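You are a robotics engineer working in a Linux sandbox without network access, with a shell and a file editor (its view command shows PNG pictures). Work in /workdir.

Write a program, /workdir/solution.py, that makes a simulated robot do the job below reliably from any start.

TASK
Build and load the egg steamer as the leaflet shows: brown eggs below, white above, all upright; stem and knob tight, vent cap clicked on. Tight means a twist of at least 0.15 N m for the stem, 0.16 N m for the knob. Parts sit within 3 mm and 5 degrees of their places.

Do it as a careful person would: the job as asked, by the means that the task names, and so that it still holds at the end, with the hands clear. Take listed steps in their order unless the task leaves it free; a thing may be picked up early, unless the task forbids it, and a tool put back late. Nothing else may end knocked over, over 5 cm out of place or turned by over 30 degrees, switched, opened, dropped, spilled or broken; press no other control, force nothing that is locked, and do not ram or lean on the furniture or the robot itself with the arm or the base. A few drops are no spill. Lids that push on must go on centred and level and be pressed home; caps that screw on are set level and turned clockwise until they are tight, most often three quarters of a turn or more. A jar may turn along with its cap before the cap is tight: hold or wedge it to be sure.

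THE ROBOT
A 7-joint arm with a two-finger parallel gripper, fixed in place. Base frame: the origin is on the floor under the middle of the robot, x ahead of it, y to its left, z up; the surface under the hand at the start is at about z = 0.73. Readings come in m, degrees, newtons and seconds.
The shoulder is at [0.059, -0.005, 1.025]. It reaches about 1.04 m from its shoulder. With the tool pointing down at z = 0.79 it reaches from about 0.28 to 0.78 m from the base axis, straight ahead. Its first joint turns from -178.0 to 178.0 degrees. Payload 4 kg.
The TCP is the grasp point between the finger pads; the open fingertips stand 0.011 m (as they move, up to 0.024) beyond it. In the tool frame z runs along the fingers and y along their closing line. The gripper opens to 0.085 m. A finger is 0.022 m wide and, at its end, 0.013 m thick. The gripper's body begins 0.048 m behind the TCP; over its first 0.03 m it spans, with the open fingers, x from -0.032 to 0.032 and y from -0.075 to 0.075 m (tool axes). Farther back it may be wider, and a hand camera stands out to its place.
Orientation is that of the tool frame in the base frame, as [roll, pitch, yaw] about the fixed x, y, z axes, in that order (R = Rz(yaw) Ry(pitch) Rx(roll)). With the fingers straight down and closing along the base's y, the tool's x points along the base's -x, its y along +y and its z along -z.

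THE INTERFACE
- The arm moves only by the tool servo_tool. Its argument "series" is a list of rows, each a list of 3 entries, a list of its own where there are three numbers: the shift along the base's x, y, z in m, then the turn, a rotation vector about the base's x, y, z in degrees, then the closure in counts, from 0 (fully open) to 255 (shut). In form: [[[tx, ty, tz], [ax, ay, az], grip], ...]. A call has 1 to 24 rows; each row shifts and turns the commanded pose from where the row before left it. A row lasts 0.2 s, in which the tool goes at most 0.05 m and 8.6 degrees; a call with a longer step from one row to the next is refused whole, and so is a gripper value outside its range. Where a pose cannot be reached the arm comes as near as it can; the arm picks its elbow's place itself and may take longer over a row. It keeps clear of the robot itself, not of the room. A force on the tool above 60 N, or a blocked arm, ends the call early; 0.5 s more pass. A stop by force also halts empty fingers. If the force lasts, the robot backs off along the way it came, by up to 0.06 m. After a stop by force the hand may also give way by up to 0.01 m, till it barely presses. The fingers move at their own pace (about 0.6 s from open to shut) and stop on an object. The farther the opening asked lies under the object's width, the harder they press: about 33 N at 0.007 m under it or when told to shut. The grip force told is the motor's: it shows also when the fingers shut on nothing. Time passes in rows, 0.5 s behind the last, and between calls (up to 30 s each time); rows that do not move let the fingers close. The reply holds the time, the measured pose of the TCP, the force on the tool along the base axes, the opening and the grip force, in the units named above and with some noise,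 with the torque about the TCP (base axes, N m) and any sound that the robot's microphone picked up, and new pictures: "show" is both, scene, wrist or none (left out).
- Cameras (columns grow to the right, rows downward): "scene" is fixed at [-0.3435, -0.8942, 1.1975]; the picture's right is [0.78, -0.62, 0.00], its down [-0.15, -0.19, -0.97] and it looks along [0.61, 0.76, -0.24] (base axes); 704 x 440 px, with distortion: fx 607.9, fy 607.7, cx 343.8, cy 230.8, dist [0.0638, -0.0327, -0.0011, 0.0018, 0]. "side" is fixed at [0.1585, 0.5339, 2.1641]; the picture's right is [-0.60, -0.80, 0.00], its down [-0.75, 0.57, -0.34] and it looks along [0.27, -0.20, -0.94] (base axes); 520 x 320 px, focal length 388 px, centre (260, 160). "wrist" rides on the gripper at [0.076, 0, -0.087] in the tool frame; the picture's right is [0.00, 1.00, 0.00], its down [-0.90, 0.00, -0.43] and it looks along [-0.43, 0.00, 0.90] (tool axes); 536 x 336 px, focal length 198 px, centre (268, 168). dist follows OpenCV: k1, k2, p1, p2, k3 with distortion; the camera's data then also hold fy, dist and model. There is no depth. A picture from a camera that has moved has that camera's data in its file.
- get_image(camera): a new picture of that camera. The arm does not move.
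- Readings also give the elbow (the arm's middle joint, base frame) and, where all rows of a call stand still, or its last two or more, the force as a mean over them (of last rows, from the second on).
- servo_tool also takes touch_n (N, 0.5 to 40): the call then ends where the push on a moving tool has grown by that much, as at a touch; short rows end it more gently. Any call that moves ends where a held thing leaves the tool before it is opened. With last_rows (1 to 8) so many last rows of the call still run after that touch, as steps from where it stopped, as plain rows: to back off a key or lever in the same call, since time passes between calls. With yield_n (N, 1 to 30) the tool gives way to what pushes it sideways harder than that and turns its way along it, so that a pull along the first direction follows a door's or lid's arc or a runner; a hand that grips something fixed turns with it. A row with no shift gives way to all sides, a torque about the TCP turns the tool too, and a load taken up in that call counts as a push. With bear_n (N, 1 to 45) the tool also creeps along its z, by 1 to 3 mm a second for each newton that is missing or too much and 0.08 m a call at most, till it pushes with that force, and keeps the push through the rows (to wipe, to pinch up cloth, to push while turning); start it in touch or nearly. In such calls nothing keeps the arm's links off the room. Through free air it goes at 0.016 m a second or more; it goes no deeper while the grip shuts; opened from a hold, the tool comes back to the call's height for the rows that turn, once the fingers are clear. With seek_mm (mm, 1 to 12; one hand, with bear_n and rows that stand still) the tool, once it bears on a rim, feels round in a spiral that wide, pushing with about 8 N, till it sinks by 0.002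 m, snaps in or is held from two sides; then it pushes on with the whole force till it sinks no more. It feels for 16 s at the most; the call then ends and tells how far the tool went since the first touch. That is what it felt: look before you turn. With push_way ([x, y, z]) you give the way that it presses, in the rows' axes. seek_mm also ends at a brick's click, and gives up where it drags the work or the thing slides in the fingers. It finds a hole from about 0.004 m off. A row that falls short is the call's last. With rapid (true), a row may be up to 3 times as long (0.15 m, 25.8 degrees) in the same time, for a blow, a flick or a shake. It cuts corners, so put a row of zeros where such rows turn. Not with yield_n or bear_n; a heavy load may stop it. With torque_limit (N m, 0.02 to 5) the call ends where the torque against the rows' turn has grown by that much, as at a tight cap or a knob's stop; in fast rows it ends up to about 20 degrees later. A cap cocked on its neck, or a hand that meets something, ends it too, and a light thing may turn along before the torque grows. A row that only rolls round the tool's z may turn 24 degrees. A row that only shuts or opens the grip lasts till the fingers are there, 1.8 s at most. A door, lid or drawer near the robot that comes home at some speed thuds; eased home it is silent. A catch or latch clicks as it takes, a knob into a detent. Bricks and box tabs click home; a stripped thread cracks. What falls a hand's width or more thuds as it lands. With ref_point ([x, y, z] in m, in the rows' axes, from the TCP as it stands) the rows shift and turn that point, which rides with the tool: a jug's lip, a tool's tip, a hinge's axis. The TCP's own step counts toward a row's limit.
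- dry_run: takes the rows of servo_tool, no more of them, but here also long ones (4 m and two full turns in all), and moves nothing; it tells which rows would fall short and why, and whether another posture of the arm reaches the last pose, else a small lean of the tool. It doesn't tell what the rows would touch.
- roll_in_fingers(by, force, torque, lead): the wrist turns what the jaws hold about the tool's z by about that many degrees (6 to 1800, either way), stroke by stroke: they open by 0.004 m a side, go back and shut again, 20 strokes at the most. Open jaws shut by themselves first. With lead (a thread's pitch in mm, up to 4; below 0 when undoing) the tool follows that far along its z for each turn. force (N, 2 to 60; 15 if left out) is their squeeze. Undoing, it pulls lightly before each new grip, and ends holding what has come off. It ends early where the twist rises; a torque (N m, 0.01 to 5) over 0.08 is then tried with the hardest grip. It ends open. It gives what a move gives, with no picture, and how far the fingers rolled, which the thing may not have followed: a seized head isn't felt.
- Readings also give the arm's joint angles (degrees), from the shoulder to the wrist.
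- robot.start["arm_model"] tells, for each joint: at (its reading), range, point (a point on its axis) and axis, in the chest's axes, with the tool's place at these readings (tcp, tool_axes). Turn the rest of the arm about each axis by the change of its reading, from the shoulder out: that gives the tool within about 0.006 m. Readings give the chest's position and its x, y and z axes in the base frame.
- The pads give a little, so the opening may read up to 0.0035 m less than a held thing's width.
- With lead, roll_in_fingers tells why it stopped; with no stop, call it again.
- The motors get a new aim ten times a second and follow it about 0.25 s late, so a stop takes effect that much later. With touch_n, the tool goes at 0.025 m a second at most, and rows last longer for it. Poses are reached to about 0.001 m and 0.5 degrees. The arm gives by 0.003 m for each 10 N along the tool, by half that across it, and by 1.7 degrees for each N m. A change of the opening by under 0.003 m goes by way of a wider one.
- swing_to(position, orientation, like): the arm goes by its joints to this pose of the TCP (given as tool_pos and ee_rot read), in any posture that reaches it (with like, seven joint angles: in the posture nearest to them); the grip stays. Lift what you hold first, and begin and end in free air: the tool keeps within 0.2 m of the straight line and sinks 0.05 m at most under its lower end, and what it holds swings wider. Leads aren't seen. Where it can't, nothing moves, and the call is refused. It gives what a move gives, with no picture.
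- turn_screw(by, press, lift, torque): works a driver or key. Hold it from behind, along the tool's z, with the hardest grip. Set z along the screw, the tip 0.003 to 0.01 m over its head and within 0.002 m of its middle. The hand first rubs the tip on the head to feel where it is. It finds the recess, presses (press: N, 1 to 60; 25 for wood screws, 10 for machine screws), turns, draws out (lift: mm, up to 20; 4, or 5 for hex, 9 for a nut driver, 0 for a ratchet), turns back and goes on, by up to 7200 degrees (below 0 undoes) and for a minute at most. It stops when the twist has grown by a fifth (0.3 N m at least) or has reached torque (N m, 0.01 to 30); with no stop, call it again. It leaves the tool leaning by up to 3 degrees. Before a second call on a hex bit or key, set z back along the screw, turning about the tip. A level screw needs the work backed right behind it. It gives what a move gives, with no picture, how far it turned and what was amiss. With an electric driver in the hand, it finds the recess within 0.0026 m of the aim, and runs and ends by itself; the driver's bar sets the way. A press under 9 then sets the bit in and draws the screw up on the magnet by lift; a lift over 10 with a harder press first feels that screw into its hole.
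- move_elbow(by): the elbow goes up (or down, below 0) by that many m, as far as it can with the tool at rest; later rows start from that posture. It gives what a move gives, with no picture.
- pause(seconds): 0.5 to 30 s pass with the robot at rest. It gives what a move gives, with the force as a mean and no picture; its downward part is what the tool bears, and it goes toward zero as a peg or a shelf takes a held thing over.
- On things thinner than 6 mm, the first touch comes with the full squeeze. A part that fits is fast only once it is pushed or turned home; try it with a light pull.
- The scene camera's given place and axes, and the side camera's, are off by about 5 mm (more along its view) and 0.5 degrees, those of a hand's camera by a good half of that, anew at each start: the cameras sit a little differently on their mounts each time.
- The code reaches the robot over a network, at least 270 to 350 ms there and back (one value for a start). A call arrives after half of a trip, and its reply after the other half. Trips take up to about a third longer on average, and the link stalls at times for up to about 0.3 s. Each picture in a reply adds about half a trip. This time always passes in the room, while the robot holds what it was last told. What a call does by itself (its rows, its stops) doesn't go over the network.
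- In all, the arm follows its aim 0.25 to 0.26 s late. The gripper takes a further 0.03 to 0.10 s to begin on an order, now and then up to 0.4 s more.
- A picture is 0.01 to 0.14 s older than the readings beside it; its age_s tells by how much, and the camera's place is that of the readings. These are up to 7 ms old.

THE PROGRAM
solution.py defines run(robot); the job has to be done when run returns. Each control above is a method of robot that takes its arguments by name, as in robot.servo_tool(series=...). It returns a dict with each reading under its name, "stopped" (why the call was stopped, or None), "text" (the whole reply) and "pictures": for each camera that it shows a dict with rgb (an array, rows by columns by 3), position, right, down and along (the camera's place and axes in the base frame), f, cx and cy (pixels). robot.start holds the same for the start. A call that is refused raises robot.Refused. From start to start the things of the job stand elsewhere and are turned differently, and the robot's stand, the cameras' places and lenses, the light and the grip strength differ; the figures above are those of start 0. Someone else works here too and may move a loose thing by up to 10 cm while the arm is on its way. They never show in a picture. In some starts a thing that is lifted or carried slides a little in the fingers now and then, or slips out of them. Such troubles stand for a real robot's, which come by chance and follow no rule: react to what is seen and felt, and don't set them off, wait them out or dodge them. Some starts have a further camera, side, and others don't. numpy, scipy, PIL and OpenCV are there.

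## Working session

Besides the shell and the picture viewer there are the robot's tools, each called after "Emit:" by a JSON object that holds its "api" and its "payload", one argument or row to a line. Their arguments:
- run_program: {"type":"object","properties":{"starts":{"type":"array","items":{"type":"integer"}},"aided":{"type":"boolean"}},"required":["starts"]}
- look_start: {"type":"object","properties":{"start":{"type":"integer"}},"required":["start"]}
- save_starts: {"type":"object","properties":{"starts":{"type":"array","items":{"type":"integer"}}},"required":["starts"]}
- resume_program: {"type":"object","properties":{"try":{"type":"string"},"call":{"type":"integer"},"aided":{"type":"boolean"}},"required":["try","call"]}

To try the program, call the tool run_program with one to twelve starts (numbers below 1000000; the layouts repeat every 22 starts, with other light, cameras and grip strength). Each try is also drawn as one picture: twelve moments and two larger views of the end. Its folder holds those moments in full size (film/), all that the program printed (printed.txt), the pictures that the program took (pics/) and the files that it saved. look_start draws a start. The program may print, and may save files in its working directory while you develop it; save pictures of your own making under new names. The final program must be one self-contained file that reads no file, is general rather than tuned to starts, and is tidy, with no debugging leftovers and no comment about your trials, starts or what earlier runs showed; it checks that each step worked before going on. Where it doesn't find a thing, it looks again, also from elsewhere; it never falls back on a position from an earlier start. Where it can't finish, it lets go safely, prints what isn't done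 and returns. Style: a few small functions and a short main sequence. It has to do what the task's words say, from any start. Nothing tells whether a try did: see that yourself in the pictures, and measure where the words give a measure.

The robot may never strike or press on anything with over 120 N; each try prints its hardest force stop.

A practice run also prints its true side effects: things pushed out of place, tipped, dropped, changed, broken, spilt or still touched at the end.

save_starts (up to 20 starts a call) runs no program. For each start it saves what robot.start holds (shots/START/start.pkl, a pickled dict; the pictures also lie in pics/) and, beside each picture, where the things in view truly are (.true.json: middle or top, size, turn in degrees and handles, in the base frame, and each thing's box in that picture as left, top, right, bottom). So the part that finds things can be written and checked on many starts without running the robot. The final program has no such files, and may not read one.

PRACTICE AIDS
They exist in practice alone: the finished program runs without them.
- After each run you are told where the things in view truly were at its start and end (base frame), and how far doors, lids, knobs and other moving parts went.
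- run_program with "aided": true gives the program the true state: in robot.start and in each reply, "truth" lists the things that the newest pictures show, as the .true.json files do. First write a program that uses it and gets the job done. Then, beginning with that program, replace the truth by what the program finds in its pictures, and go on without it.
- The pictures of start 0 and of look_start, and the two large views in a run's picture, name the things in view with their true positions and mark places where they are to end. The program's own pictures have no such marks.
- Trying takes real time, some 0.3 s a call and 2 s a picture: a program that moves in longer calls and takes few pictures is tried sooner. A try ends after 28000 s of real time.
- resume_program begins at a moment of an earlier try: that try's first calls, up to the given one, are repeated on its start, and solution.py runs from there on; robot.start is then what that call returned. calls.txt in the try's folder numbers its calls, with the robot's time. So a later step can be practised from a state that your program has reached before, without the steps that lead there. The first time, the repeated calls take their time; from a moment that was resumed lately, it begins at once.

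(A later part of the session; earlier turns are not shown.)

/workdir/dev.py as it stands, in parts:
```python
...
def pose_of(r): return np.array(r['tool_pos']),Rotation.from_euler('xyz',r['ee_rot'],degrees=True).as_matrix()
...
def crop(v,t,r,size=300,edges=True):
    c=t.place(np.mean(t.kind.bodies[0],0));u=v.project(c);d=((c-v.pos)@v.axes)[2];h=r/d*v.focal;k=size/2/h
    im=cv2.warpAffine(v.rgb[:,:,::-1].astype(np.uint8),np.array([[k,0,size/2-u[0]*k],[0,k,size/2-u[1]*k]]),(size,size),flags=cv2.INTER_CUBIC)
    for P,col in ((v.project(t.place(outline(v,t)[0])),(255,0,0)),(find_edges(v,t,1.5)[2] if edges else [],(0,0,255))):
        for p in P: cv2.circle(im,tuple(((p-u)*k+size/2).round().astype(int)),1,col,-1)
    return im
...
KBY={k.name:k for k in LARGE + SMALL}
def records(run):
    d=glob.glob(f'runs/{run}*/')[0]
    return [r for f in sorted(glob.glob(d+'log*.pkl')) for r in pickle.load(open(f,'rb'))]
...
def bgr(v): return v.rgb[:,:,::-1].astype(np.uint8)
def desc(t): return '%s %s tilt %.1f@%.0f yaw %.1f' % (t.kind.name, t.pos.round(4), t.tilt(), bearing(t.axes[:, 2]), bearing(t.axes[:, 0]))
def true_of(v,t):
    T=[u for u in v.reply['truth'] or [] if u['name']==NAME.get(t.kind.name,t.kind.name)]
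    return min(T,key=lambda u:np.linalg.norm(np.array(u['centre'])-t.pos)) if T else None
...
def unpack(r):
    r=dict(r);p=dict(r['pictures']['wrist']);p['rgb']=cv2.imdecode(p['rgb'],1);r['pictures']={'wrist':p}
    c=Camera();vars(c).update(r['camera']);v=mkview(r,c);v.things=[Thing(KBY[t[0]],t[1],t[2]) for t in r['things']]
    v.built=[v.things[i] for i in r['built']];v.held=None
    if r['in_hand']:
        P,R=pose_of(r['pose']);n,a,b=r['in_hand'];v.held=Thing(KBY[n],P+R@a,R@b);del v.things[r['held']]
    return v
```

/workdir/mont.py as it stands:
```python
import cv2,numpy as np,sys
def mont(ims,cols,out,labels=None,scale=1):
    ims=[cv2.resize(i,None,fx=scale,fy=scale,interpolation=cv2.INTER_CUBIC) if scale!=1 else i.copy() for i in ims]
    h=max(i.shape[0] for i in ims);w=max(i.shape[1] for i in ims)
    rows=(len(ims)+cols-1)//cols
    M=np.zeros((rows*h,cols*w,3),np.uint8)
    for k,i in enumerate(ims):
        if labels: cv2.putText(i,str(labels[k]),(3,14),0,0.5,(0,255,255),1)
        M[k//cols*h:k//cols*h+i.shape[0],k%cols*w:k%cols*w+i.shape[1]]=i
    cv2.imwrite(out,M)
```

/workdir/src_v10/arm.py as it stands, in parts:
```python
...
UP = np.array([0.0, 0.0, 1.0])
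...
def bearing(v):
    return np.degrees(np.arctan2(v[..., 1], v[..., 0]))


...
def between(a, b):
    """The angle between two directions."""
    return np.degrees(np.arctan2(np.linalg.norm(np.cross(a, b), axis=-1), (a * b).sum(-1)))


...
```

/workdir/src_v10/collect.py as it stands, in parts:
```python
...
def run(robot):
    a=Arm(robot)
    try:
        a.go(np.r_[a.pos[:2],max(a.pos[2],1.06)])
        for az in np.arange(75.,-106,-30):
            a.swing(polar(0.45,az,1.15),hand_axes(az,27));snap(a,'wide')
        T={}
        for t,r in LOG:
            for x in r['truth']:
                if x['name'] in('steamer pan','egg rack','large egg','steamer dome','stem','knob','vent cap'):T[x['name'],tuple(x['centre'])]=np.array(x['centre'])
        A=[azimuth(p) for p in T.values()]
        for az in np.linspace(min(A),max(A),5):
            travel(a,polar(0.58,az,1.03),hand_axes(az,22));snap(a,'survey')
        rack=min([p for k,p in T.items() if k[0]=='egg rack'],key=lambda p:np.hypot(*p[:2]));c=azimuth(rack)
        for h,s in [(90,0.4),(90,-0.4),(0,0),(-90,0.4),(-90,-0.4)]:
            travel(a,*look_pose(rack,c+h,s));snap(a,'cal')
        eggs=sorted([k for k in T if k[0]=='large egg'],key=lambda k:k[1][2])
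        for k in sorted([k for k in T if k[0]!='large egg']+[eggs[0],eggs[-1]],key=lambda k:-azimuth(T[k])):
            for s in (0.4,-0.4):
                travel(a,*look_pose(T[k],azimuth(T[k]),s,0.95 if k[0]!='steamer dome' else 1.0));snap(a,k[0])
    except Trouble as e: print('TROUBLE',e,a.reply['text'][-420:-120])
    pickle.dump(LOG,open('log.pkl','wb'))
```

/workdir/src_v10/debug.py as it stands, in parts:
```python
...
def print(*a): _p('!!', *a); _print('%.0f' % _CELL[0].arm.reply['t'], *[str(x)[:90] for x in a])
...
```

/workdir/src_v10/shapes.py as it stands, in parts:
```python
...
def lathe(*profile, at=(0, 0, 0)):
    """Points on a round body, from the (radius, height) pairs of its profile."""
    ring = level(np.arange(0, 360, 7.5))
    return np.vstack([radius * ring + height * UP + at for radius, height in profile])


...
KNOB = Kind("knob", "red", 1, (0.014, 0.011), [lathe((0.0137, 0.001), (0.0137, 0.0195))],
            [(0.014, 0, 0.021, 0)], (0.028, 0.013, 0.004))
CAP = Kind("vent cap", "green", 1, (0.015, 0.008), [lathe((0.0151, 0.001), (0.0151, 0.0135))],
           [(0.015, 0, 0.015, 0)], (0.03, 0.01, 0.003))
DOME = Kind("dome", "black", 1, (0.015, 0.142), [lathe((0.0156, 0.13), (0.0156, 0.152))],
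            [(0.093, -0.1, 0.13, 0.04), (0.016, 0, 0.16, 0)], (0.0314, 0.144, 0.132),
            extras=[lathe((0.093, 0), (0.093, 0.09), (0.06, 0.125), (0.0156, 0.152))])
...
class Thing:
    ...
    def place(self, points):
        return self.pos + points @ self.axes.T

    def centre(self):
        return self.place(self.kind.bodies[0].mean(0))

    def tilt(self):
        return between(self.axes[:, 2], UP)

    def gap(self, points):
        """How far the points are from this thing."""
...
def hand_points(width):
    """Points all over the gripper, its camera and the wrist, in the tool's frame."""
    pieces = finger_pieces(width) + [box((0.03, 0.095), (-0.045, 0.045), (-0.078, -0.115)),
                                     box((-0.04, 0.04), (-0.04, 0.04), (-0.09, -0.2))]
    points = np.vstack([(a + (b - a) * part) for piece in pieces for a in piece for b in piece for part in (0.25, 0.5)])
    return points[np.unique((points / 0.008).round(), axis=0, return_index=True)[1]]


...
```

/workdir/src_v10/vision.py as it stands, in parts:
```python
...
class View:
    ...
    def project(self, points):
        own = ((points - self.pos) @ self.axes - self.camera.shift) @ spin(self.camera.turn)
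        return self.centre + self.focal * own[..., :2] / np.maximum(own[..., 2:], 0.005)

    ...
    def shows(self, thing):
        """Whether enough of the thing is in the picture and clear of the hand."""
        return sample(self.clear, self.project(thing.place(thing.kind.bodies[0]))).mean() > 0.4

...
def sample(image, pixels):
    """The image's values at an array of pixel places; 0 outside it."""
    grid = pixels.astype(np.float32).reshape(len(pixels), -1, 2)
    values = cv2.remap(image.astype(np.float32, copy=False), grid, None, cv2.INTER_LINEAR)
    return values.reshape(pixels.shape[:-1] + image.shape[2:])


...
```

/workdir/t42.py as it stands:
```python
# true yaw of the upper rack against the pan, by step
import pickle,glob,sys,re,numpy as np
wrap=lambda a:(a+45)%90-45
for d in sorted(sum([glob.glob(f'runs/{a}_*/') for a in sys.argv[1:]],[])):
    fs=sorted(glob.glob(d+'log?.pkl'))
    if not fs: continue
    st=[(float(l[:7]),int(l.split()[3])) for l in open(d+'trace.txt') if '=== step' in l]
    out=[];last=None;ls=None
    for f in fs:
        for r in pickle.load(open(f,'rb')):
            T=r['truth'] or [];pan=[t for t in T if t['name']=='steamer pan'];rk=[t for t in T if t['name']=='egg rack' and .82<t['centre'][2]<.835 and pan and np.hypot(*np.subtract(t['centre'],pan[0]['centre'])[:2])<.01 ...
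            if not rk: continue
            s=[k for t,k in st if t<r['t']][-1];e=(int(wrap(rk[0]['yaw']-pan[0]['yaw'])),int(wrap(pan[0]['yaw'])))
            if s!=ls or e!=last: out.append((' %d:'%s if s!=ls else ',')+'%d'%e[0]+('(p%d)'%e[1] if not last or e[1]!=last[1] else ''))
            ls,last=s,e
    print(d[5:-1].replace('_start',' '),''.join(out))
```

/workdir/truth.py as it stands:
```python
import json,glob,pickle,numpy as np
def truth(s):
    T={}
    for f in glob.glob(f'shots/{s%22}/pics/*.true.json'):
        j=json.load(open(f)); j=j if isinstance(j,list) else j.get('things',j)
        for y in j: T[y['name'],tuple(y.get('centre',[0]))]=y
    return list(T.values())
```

```bash
cd /workdir && cat > t50.py <<'EOF'
from dev import *
R=records('037_start147');ims=[]
for r in R:
    if 1585<r['t']<1660 and r['tag'] in('locate','reach'):
        v=unpack(r);T=[t for t in r['truth'] if t['name']=='vent cap']
        if not T: continue
        t=Thing(CAP,np.append(T[0]['centre'][:2],v.camera.table),np.eye(3))
        if v.shows(t):
            im=crop(v,t,.028,190,False);cv2.putText(im,'%d %s'%(r['t'],T[0]['tilt']),(3,14),0,.5,(0,0,255),1);ims.append(im)
cv2.imwrite('v/a.png',np.hstack(ims[-8:]))
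EOF
python3 t50.py; cat src/faults.py; python3 t42.py 037; for s in 144 150; do sed 's/ q \[[^]]*\]//' runs/037_start$s/trace.txt | grep -B9 "met something" | grep "grasp h\|touch_n\|mean force\|met some" | cut -c1-170; done; sed 's/ q \[[^]]*\]//' runs/037_start141/trace.txt | awk '$1>1380 && $1<1450' | grep -v "#\|pic " | cut -c1-170
```

```text
def _tip(cell, kind, tilt, height):
    arm = cell.arm
    thing = cell.fetch(kind); spot = thing.pos.copy(); spot[2] = cell.camera.table
    arm.go(arm.pos + 0.03 * UP, hand_axes(azimuth(spot) + 90, 15, azimuth(spot)))
    axes = spin(tilt * arm.axes[:, 1]) @ arm.axes
    arm.go(arm.pos, axes)
    arm.go(spot + height * UP - axes @ cell.in_hand.pos, axes)
    arm.fingers(0.085)
    cell.recover()
037 139  6:2(p-2) 7:2 8:2,3(p-3) 9:3,1 10:1,2,1 11:1 12:1 13:1 15:1
037 140  6:2(p1) 7:2 8:2 9:2,0 10:0,1,0
037 141  6:2(p-1) 7:2 8:2 9:2,0 10:0,1 11:1 12:1 13:1 15:1
037 142  6:2(p0) 7:2 8:2 9:2,0 10:0,1 11:1 12:1 13:1 15:1
037 143  6:2(p0) 7:2 8:2 9:2,-1 10:-1,-2 11:-2 12:-2 13:-2 15:-2
037 144  6:4(p0) 7:4,2 8:2 9:2,0 10:0 11:0 12:0 13:0 15:0
037 145  6:1(p-8) 7:1 8:1 9:1,-1 10:-1 11:-1 12:-1 13:-1 15:-1
037 146  6:2(p41) 7:2 8:2 9:2,3 10:3,2,3 11:3 12:3 13:3 15:3
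037 147  6:2(p0) 7:2 8:2 9:2,1 10:1 11:1 12:1 13:1,2
037 148  6:3(p0) 7:3 8:3,2(p1) 9:2,1(p0) 10:1,2 11:2 12:2 13:2 15:2
037 149  6:2(p-2) 7:2 8:2 9:2,-1 10:-1,-2 11:-2 12:-2 13:-2 15:-2
037 150  6:2(p0) 7:2 8:2 9:2,-2 10:-2,-1,-2,-1 11:-1 12:-1 13:-1 15:-1
1010.2   grasp heading 5 tilt 10
1010.2      #511 st 1  [0.4641, -0.1534, 0.9398] F [0.6, 0.5, -0.3] Mz -0.01 w 0.0442 0.0 ['mean force: [0.14, -0.09, 0.03]']
1017.8      #515 st 15 {'touch_n': 5} [0.5258, -0.0424, 0.7926] F [-0.6, 0.7, 1.7] Mz 0.06 w 0.0444 0.1 ['stopped in row 10: TOUCH']
1021.2 !! Setback: the hand met something at the knob
1040.1   grasp heading -65 tilt 10
1040.1      #530 st 1  [0.464, -0.1532, 0.9405] F [0.0, 0.3, -0.7] Mz 0.0 w 0.0444 0.0 ['mean force: [0.05, -0.24, -0.21]']
1049.7      #534 st 14 {'touch_n': 5} [0.5235, -0.0459, 0.784] F [-0.2, -0.5, -0.8] Mz -0.05 w 0.0444 0.0 ['stopped in row 11: TOUCH']
1053.2 !! Setback: the hand met something at the knob
1099.7      #529 st 15 {'touch_n': 5} [0.5611, -0.2487, 0.7624] F [0.0, -0.8, 0.5] Mz 0.01 w 0.044 0.1 
1107.5      #533 st 8  [0.562, -0.2495, 0.7589] F [-0.3, -1.4, 5.6] Mz 0.03 w 0.044 0.0 ['mean force: [-1.29, -1.86, 5.17]']
1110.0 !! Setback: the hand met something at the knob
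1136.8      #549 st 1  [0.4685, -0.3315, 0.9409] F [1.1, -1.1, -0.9] Mz 0.03 w 0.0439 0.0 ['mean force: [0.06, 0.23, -0.19]']
1150.2      #554 st 15 {'touch_n': 5} [0.5565, -0.2533, 0.7692] F [0.0, 0.6, 1.3] Mz -0.06 w 0.0439 0.0 ['stopped in row 15: TOUCH']
1154.8 !! Setback: the hand met something at the knob
1382.3   fit confirm 1v 1t q 0.00 white egg [0.6207 0.4781 0.7559] tilt 1.8@-150 yaw 0.8 TRUE [0.608, 0.585, 0.752] yaw -152.0 tilt 87
1382.3 !! Setback: the white egg is not where it was
1382.3 > recover
1385.2 > seat_egg white egg
1385.2 > locate rack
1393.5   fit update 2v 12t q 0.68 rack [0.5229 0.1306 0.8174] tilt 0.0@0 yaw 89.0 TRUE [0.522, 0.131, 0.828] yaw 179.0 tilt 0
1393.5 > locate white egg
1404.3   fit update 2v 1t q 0.00 white egg [0.6207 0.4781 0.7559] tilt 1.8@-150 yaw 0.8 TRUE [0.608, 0.587, 0.751] yaw 166.0 tilt 93
1404.3   search white egg ['white egg [0.609  0.5842 0.7516] tilt 94.2@95 yaw 4.2']
1404.3   search white egg []
1404.3   grasp heading 48 tilt 30
1404.3 > reach white egg
1414.2   fit confirm 1v 1t q 0.93 white egg [0.6093 0.5843 0.7521] tilt 94.1@95 yaw 4.3 TRUE [0.608, 0.587, 0.751] yaw 166.0 tilt 93
1414.2   fit confirm 3v 1t q 0.91 white egg [0.6092 0.5842 0.7515] tilt 94.4@95 yaw 4.6 TRUE [0.608, 0.587, 0.751] yaw 166.0 tilt 93
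1425.7 !! Setback: there is no room to set the white egg down
1425.7 > recover
1427.3 > seat_egg white egg
1427.3 > locate rack
1438.9   fit update 2v 12t q 0.67 rack [0.5227 0.1306 0.8171] tilt 0.0@0 yaw 89.0 TRUE [0.522, 0.131, 0.828] yaw 179.0 tilt 0
1438.9   place heading -97 tilt 50 0.4 seat [0.5616 0.1681 0.8339]
1448.3   held check_hold white egg [0.5622 0.1677 0.8947] tilt 75.1@-78 yaw -165.3
1448.3   fit check_hold 1v 1t q 0.95 white egg [0.5623 0.1661 0.8946] tilt 75.6@-77 yaw -165.0 TRUE [0.563, 0.165, 0.895] yaw 72.0 tilt 74
1448.3   fit check_hold 1v 1t q 0.94 white egg [0.5623 0.1661 0.8944] tilt 74.8@-77 yaw -164.9 TRUE [0.563, 0.165, 0.895] yaw 72.0 tilt 74
1448.3   fit check_hold 1v 1t q 0.94 white egg [0.5623 0.1661 0.8949] tilt 77.0@-77 yaw -165.3 TRUE [0.563, 0.165, 0.895] yaw 72.0 tilt 74
1448.3   fit check_hold 1v 1t q 0.94 white egg [0.5623 0.1661 0.895 ] tilt 77.7@-77 yaw -165.4 TRUE [0.563, 0.165, 0.895] yaw 72.0 tilt 74
1448.3   fit check_hold 1v 1t q 0.95 white egg [0.5623 0.1661 0.8944] tilt 73.9@-77 yaw -164.8 TRUE [0.563, 0.165, 0.895] yaw 72.0 tilt 74
1448.3   fit check_hold 1v 1t q 0.93 white egg [0.5623 0.1661 0.8942] tilt 73.7@-77 yaw -164.8 TRUE [0.563, 0.165, 0.895] yaw 72.0 tilt 74
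1448.3   fit check_hold 1v 1t q 0.91 white egg [0.5624 0.1661 0.894 ] tilt 73.2@-77 yaw -164.7 TRUE [0.563, 0.165, 0.895] yaw 72.0 tilt 74
1448.3   fit confirm 1v 12t q 0.77 rack [0.5225 0.1308 0.8179] tilt 0.0@0 yaw 89.0 TRUE [0.522, 0.131, 0.828] yaw 179.0 tilt 0
1448.3   fit confirm 3v 12t q 0.67 rack [0.5227 0.1306 0.8172] tilt 0.0@0 yaw 89.0 TRUE [0.522, 0.131, 0.828] yaw 179.0 tilt 0
1448.3   fit confirm 3v 1t q 0.69 rack [0.5228 0.1307 0.817 ] tilt 0.0@0 yaw 88.9 TRUE [0.522, 0.131, 0.828] yaw 179.0 tilt 0
```

View /workdir/v/a.png

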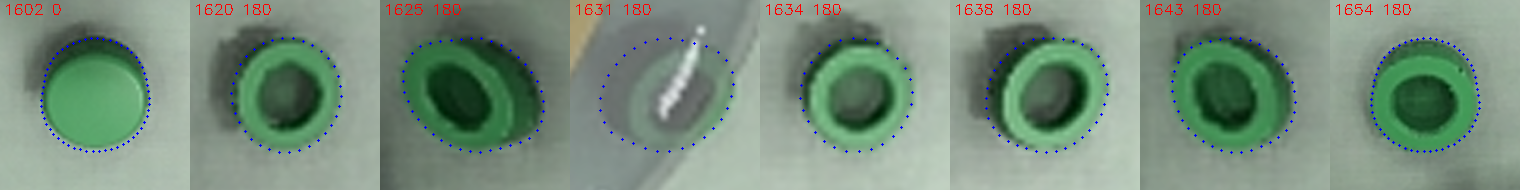

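```bash
cd /workdir && cat > t48.py <<'EOF'
from dev import *
ims=[]
for run,t,pos in (('037_start144',1017.8,[0.5258,-0.0424,0.7926]),('037_start144',1049.7,[0.5235,-0.0459,0.784]),('037_start150',1099.7,[0.562,-0.2495,0.762]),('037_start150',1150.2,[0.5565,-0.2533,0.7692])):
    R=records(run);i=min(range(len(R)),key=lambda i:abs(R[i]['t']-t));r=R[i];v=unpack(r);P,A=pose_of(r['pose'])
    hp=hand_points(.044);H=np.array(pos)+hp@A.T
    print(run,'heading %.0f tilt %.0f toward %.0f'%(bearing(A[:,0]),between(A[:,2],-UP),bearing(A[:,2])),r['pose']['joint angles'])
    for th in v.things:
        g=th.gap(H)
        if g.min()<.05 and th.kind is not KNOB: print('  ',desc(th),'gap %.4f'%g.min(),hp[g.argmin()])
    print('   dome',[[x['centre'] for x in q['truth'] if x['name']=='steamer dome'] for q in R[i-1:i+4]])
    ims.append(cv2.resize(bgr(v),None,fx=.75,fy=.75))
cv2.imwrite('v/a.png',np.hstack(ims))
EOF
python3 t48.py
```

```text
037_start144 heading 0 tilt 10 toward -180 [4.2, 43.4, 15.2, 89.0, -10.4, 59.3, 14.2]
   pan [0.5886 0.131  0.7303] tilt 0.0@0 yaw 90.0 gap 0.0399 [ 0.011  -0.0285  0.022 ]
   dome [ 0.7391 -0.1227  0.7297] tilt 0.0@0 yaw 0.6 gap 0.0275 [ 0.095  0.045 -0.078]
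   dome [[[0.645, -0.114, 0.81]], [[0.645, -0.114, 0.81]], [[0.645, -0.114, 0.81]], [[0.645, -0.114, 0.81]], [[0.645, -0.114, 0.81]]]
037_start144 heading -70 tilt 10 toward 110 [5.3, 41.7, 26.7, 96.7, -31.4, 55.6, -33.0]
   pan [0.5884 0.1309 0.7301] tilt 0.0@0 yaw 90.0 gap 0.0367 [-0.011  -0.0285  0.022 ]
   dome [ 0.7391 -0.1227  0.7297] tilt 0.0@0 yaw 0.6 gap 0.0472 [ 0.095 -0.045 -0.078]
   dome [[[0.645, -0.114, 0.81]], [[0.645, -0.114, 0.81]], [[0.646, -0.114, 0.81]], [[0.646, -0.114, 0.81]], [[0.646, -0.114, 0.81]]]
037_start150 heading -110 tilt 0 toward -155 [-15.9, 47.7, 19.5, 79.7, -17.3, 55.6, -70.4]
   dome [ 0.6079 -0.1181  0.73  ] tilt 0.0@0 yaw 2.7 gap 0.0140 [-0.032  0.    -0.057]
   dome [[[0.608, -0.118, 0.81]], [[0.608, -0.118, 0.81]], [[0.609, -0.117, 0.81]], [[0.609, -0.117, 0.81]], [[0.609, -0.117, 0.81]]]
037_start150 heading -150 tilt 20 toward 31 [-25.3, 43.6, 19.4, 92.8, -45.8, 47.9, -79.2]
   dome [ 0.6079 -0.1181  0.73  ] tilt 0.0@0 yaw 2.7 gap 0.0201 [-0.011   0.0285  0.022 ]
   dome [[[0.609, -0.117, 0.81]], [[0.609, -0.117, 0.81]], [[0.609, -0.117, 0.81]], [[0.609, -0.117, 0.81]], [[0.609, -0.117, 0.81]]]
```

View /workdir/v/a.png

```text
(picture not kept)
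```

```bash
cd /workdir; sed 's/ q \[[^]]*\]//' runs/037_start144/trace.txt | awk '$1>985 && $1<1085' | grep -v "#" | cut -c1-170; python3 - <<'EOF'
from dev import *
last=None
for r in records('037_start144'):
    e=[t['centre'] for t in r['truth'] if t['name']=='steamer dome']
    if e and e!=last and r['t']<1100: print(round(r['t']),r['tag'],e,r['pose']['tool_pos'])
    last=e or last
    if 995<r['t']<1065:
        v=unpack(r);d=[t for t in v.things if t.kind is DOME][0];print('  ',round(r['t']),r['tag'],v.shows(d),v.project(d.centre()).round(),v.project(np.array([.645,-.114,.871])).round())
EOF
```

```text
 988.4    pic 102 inspect
 992.7    pic 103 inspect
 992.7   fit update 4v 8t q 0.61 rack [0.5886 0.1321 0.8173] tilt 0.0@0 yaw 91.6 TRUE [0.589, 0.132, 0.828] yaw 92.0 tilt 0
 992.7   fit refit 4v 1t q 0.67 pan [0.5885 0.131  0.7299] tilt 0.0@0 yaw 89.9 TRUE [0.588, 0.131, 0.757] yaw -90.0 tilt 0
 992.7   fit refit 4v 1t q 0.59 pan [0.5885 0.131  0.7299] tilt 0.0@0 yaw 87.7 TRUE [0.588, 0.131, 0.757] yaw -90.0 tilt 0
 992.7   fit refit 4v 1t q 0.59 pan [0.5885 0.1311 0.7299] tilt 0.0@0 yaw 91.5 TRUE [0.588, 0.131, 0.757] yaw -90.0 tilt 0
 992.7   fit refit 4v 1t q 0.52 pan [0.5885 0.1311 0.7299] tilt 0.0@0 yaw 82.1 TRUE [0.588, 0.131, 0.757] yaw -90.0 tilt 0
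 992.7   fit refit 4v 1t q 0.51 pan [0.5885 0.1311 0.7299] tilt 0.0@0 yaw 97.5 TRUE [0.588, 0.131, 0.757] yaw -90.0 tilt 0
 992.7   fit refit 4v 1t q 0.61 rack [0.5886 0.1321 0.8173] tilt 0.0@0 yaw 91.6 TRUE [0.589, 0.132, 0.828] yaw 92.0 tilt 0
 992.7 === step 8 knob after call 498
 992.7 > locate rack
 998.5    pic 104 locate
1002.4    pic 105 locate
1002.4   fit update 2v 8t q 0.61 rack [0.5888 0.132  0.8177] tilt 0.0@0 yaw 91.7 TRUE [0.589, 0.132, 0.828] yaw 92.0 tilt 0
1002.4 > locate knob
1006.1    pic 106 locate
1010.2    pic 107 locate
1010.2   fit update 2v 1t q 0.91 knob [ 0.5213 -0.0437  0.7296] tilt 0.0@0 yaw -1.1 TRUE [0.521, -0.044, 0.74] yaw -130.0 tilt 0
1010.2   grasp heading 5 tilt 10
1010.2 > reach knob
1017.8    pic 108 reach
1017.8   fit confirm 1v 1t q 0.72 knob [ 0.5216 -0.0436  0.7297] tilt 0.0@0 yaw -1.1 TRUE [0.521, -0.044, 0.74] yaw -130.0 tilt 0
1017.8   fit confirm 3v 1t q 0.83 knob [ 0.5213 -0.0436  0.7293] tilt 0.0@0 yaw -1.5 TRUE [0.521, -0.044, 0.74] yaw -130.0 tilt 0
1021.2 !! Setback: the hand met something at the knob
1021.2 > recover
1024.0 > locate rack
1028.3    pic 109 locate
1032.1    pic 110 locate
1032.1   fit update 2v 8t q 0.63 rack [0.5886 0.132  0.8175] tilt 0.0@0 yaw 91.7 TRUE [0.589, 0.132, 0.828] yaw 92.0 tilt 0
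1032.1 > locate knob
1035.9    pic 111 locate
1040.1    pic 112 locate
1040.1   fit update 2v 1t q 0.92 knob [ 0.5213 -0.0437  0.7295] tilt 0.0@0 yaw -1.5 TRUE [0.521, -0.044, 0.74] yaw -130.0 tilt 0
1040.1   grasp heading -65 tilt 10
1040.1 > reach knob
1049.7    pic 113 reach
1049.7   fit confirm 1v 1t q 0.88 knob [ 0.5211 -0.0434  0.7295] tilt 0.0@0 yaw -1.5 TRUE [0.521, -0.044, 0.74] yaw -130.0 tilt 0
1049.7   fit confirm 3v 1t q 0.89 knob [ 0.5212 -0.0437  0.7298] tilt 0.0@0 yaw -1.7 TRUE [0.521, -0.044, 0.74] yaw -130.0 tilt 0
1053.2 !! Setback: the hand met something at the knob
1053.2 > recover
1055.9 > locate rack
1063.9    pic 114 locate
1067.6    pic 115 locate
1067.6   fit update 2v 8t q 0.66 rack [0.5888 0.1321 0.8172] tilt 0.0@0 yaw 91.7 TRUE [0.589, 0.132, 0.828] yaw 92.0 tilt 0
1067.6 > locate knob
1071.5    pic 116 locate
1075.6    pic 117 locate
1075.6   fit update 2v 1t q 0.91 knob [ 0.5212 -0.0436  0.7296] tilt 0.0@0 yaw -3.1 TRUE [0.521, -0.044, 0.74] yaw -130.0 tilt 0
1075.6   grasp heading 65 tilt 0
1075.6 > reach knob
9 survey [[0.739, -0.123, 0.81]] [0.1762, 0.435, 1.1504]
242 locate [[0.645, -0.114, 0.81]] [0.706, -0.0608, 0.9403]
   998 locate False [901. -45.] [701. 112.]
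   1002 locate False [620. -51.] [489. 109.]
   1006 locate False [ 896. -724.] [ 627. -164.]
   1010 locate False [  71. -730.] [ 154. -164.]
   1018 reach False [ 3449. -4268.] [ 3072. -1235.]
   1028 locate False [915. -52.] [707. 110.]
   1032 locate False [615. -48.] [487. 110.]
   1036 locate False [ 888. -694.] [ 627. -157.]
   1040 locate False [  65. -716.] [ 152. -161.]
   1050 reach False [-6818. -2215.] [-3443.  -878.]
1064 locate [[0.646, -0.114, 0.81]] [0.515, 0.1988, 0.9401]
   1064 locate False [912. -50.] [707. 110.]
1085 reach [[0.656, -0.119, 0.81]] [0.5211, -0.044, 0.8167]
```

```bash
cd /workdir && cat > t51.py <<'EOF'
# bore/rim brightness of standing knobs and caps in the two locate views before a reach
from dev import *
out={}
for d in sorted(glob.glob('runs/03[1267]_*')):
    R=records(d[5:])
    for i in range(2,len(R)):
        if R[i]['tag']=='reach' and R[i-1]['tag']==R[i-2]['tag']=='locate' and not R[i]['in_hand']:
            P=np.array(R[i]['pose']['tool_pos']);T=[Thing(KBY[t[0]],t[1],t[2]) for t in R[i]['things']]
            t=min(T,key=lambda t:np.linalg.norm((t.pos-P)[:2]))
            if t.kind in(KNOB,CAP) and t.pos[2]<.74 and t.tilt()<45:
                vs=[unpack(r) for r in R[i-2:i]];top=t.kind.bodies[0][:,2].max()
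                b,r=(np.median([sample(v.rgb,v.project(t.place(lathe((x,top))))).sum(1) for v in vs]) for x in(.0015,.011))
                out.setdefault((t.kind.name,true_of(vs[1],t)['tilt']>90),[]).append(b/r)
for k,v in out.items(): print(k,len(v),np.sort(v)[:6].round(2),np.max(v).round(2))
EOF
python3 t51.py
```

```text
('knob', False) 53 [1.03 1.04 1.04 1.05 1.05 1.06] 1.22
('vent cap', False) 46 [1.01 1.02 1.02 1.03 1.03 1.03] 1.09
('vent cap', True) 1 [0.52] 0.52
```

```bash
cd /workdir && ls && wc -l src/*.py && cat build.sh && cat edit.py
```

```text
build.sh
cal0.py
dev.py
e_tmp.py
edit.py
kin.py
last.py
lib0.py
lib1.py
m18.npy
meas1.py
mont.py
pics
qs.py
resume.py
runs
shots
solution.py
src
src_v10
src_v2
src_v3
src_v4
src_v5
src_v6
src_v7
src_v8
src_v9
start0
sumr.py
t1.py
t10.py
t11.py
t12.py
t13.py
t14.py
t15.py
t16.py
t17.py
t18.py
t19.py
t2.py
t20.py
t21.py
t22.py
t23.py
t24.py
t25.py
t26.py
t27.py
t28.py
t29.py
t3.py
t30.py
t31.py
t32.py
t33.py
t34.py
t35.py
t36.py
t37.py
t38.py
t39.py
t4.py
t40.py
t41.py
t42.py
t43.py
t44.py
t45.py
t46.py
t47.py
t48.py
t49.py
t5.py
t50.py
t51.py
t6.py
t7.py
t8.py
t9.py
truth.py
v
vis0.py
  185 src/arm.py
   42 src/collect.py
   85 src/debug.py
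   31 src/exp1.py
   10 src/exp2.py
    9 src/faults.py
  663 src/job.py
  136 src/shapes.py
  221 src/vision.py
 1382 total
#!/bin/bash
# ./build.sh [final]
cd /workdir; cat src/arm.py src/shapes.py src/vision.py src/job.py > solution.py
[ "$1" = final ] || cat src/debug.py >> solution.py
python3 -c "import solution" && wc -l solution.py
def sub(f,*pairs):
    s=open(f).read()
    for a,b in pairs:
        assert s.count(a)==1,(f,a,s.count(a))
        s=s.replace(a,b)
    open(f,'w').write(s)
def cut(f,a,b,new):
    s=open(f).read();i=s.index(a);j=s.index(b,i) if b else len(s)
    open(f,'w').write(s[:i]+new+s[j:])
```

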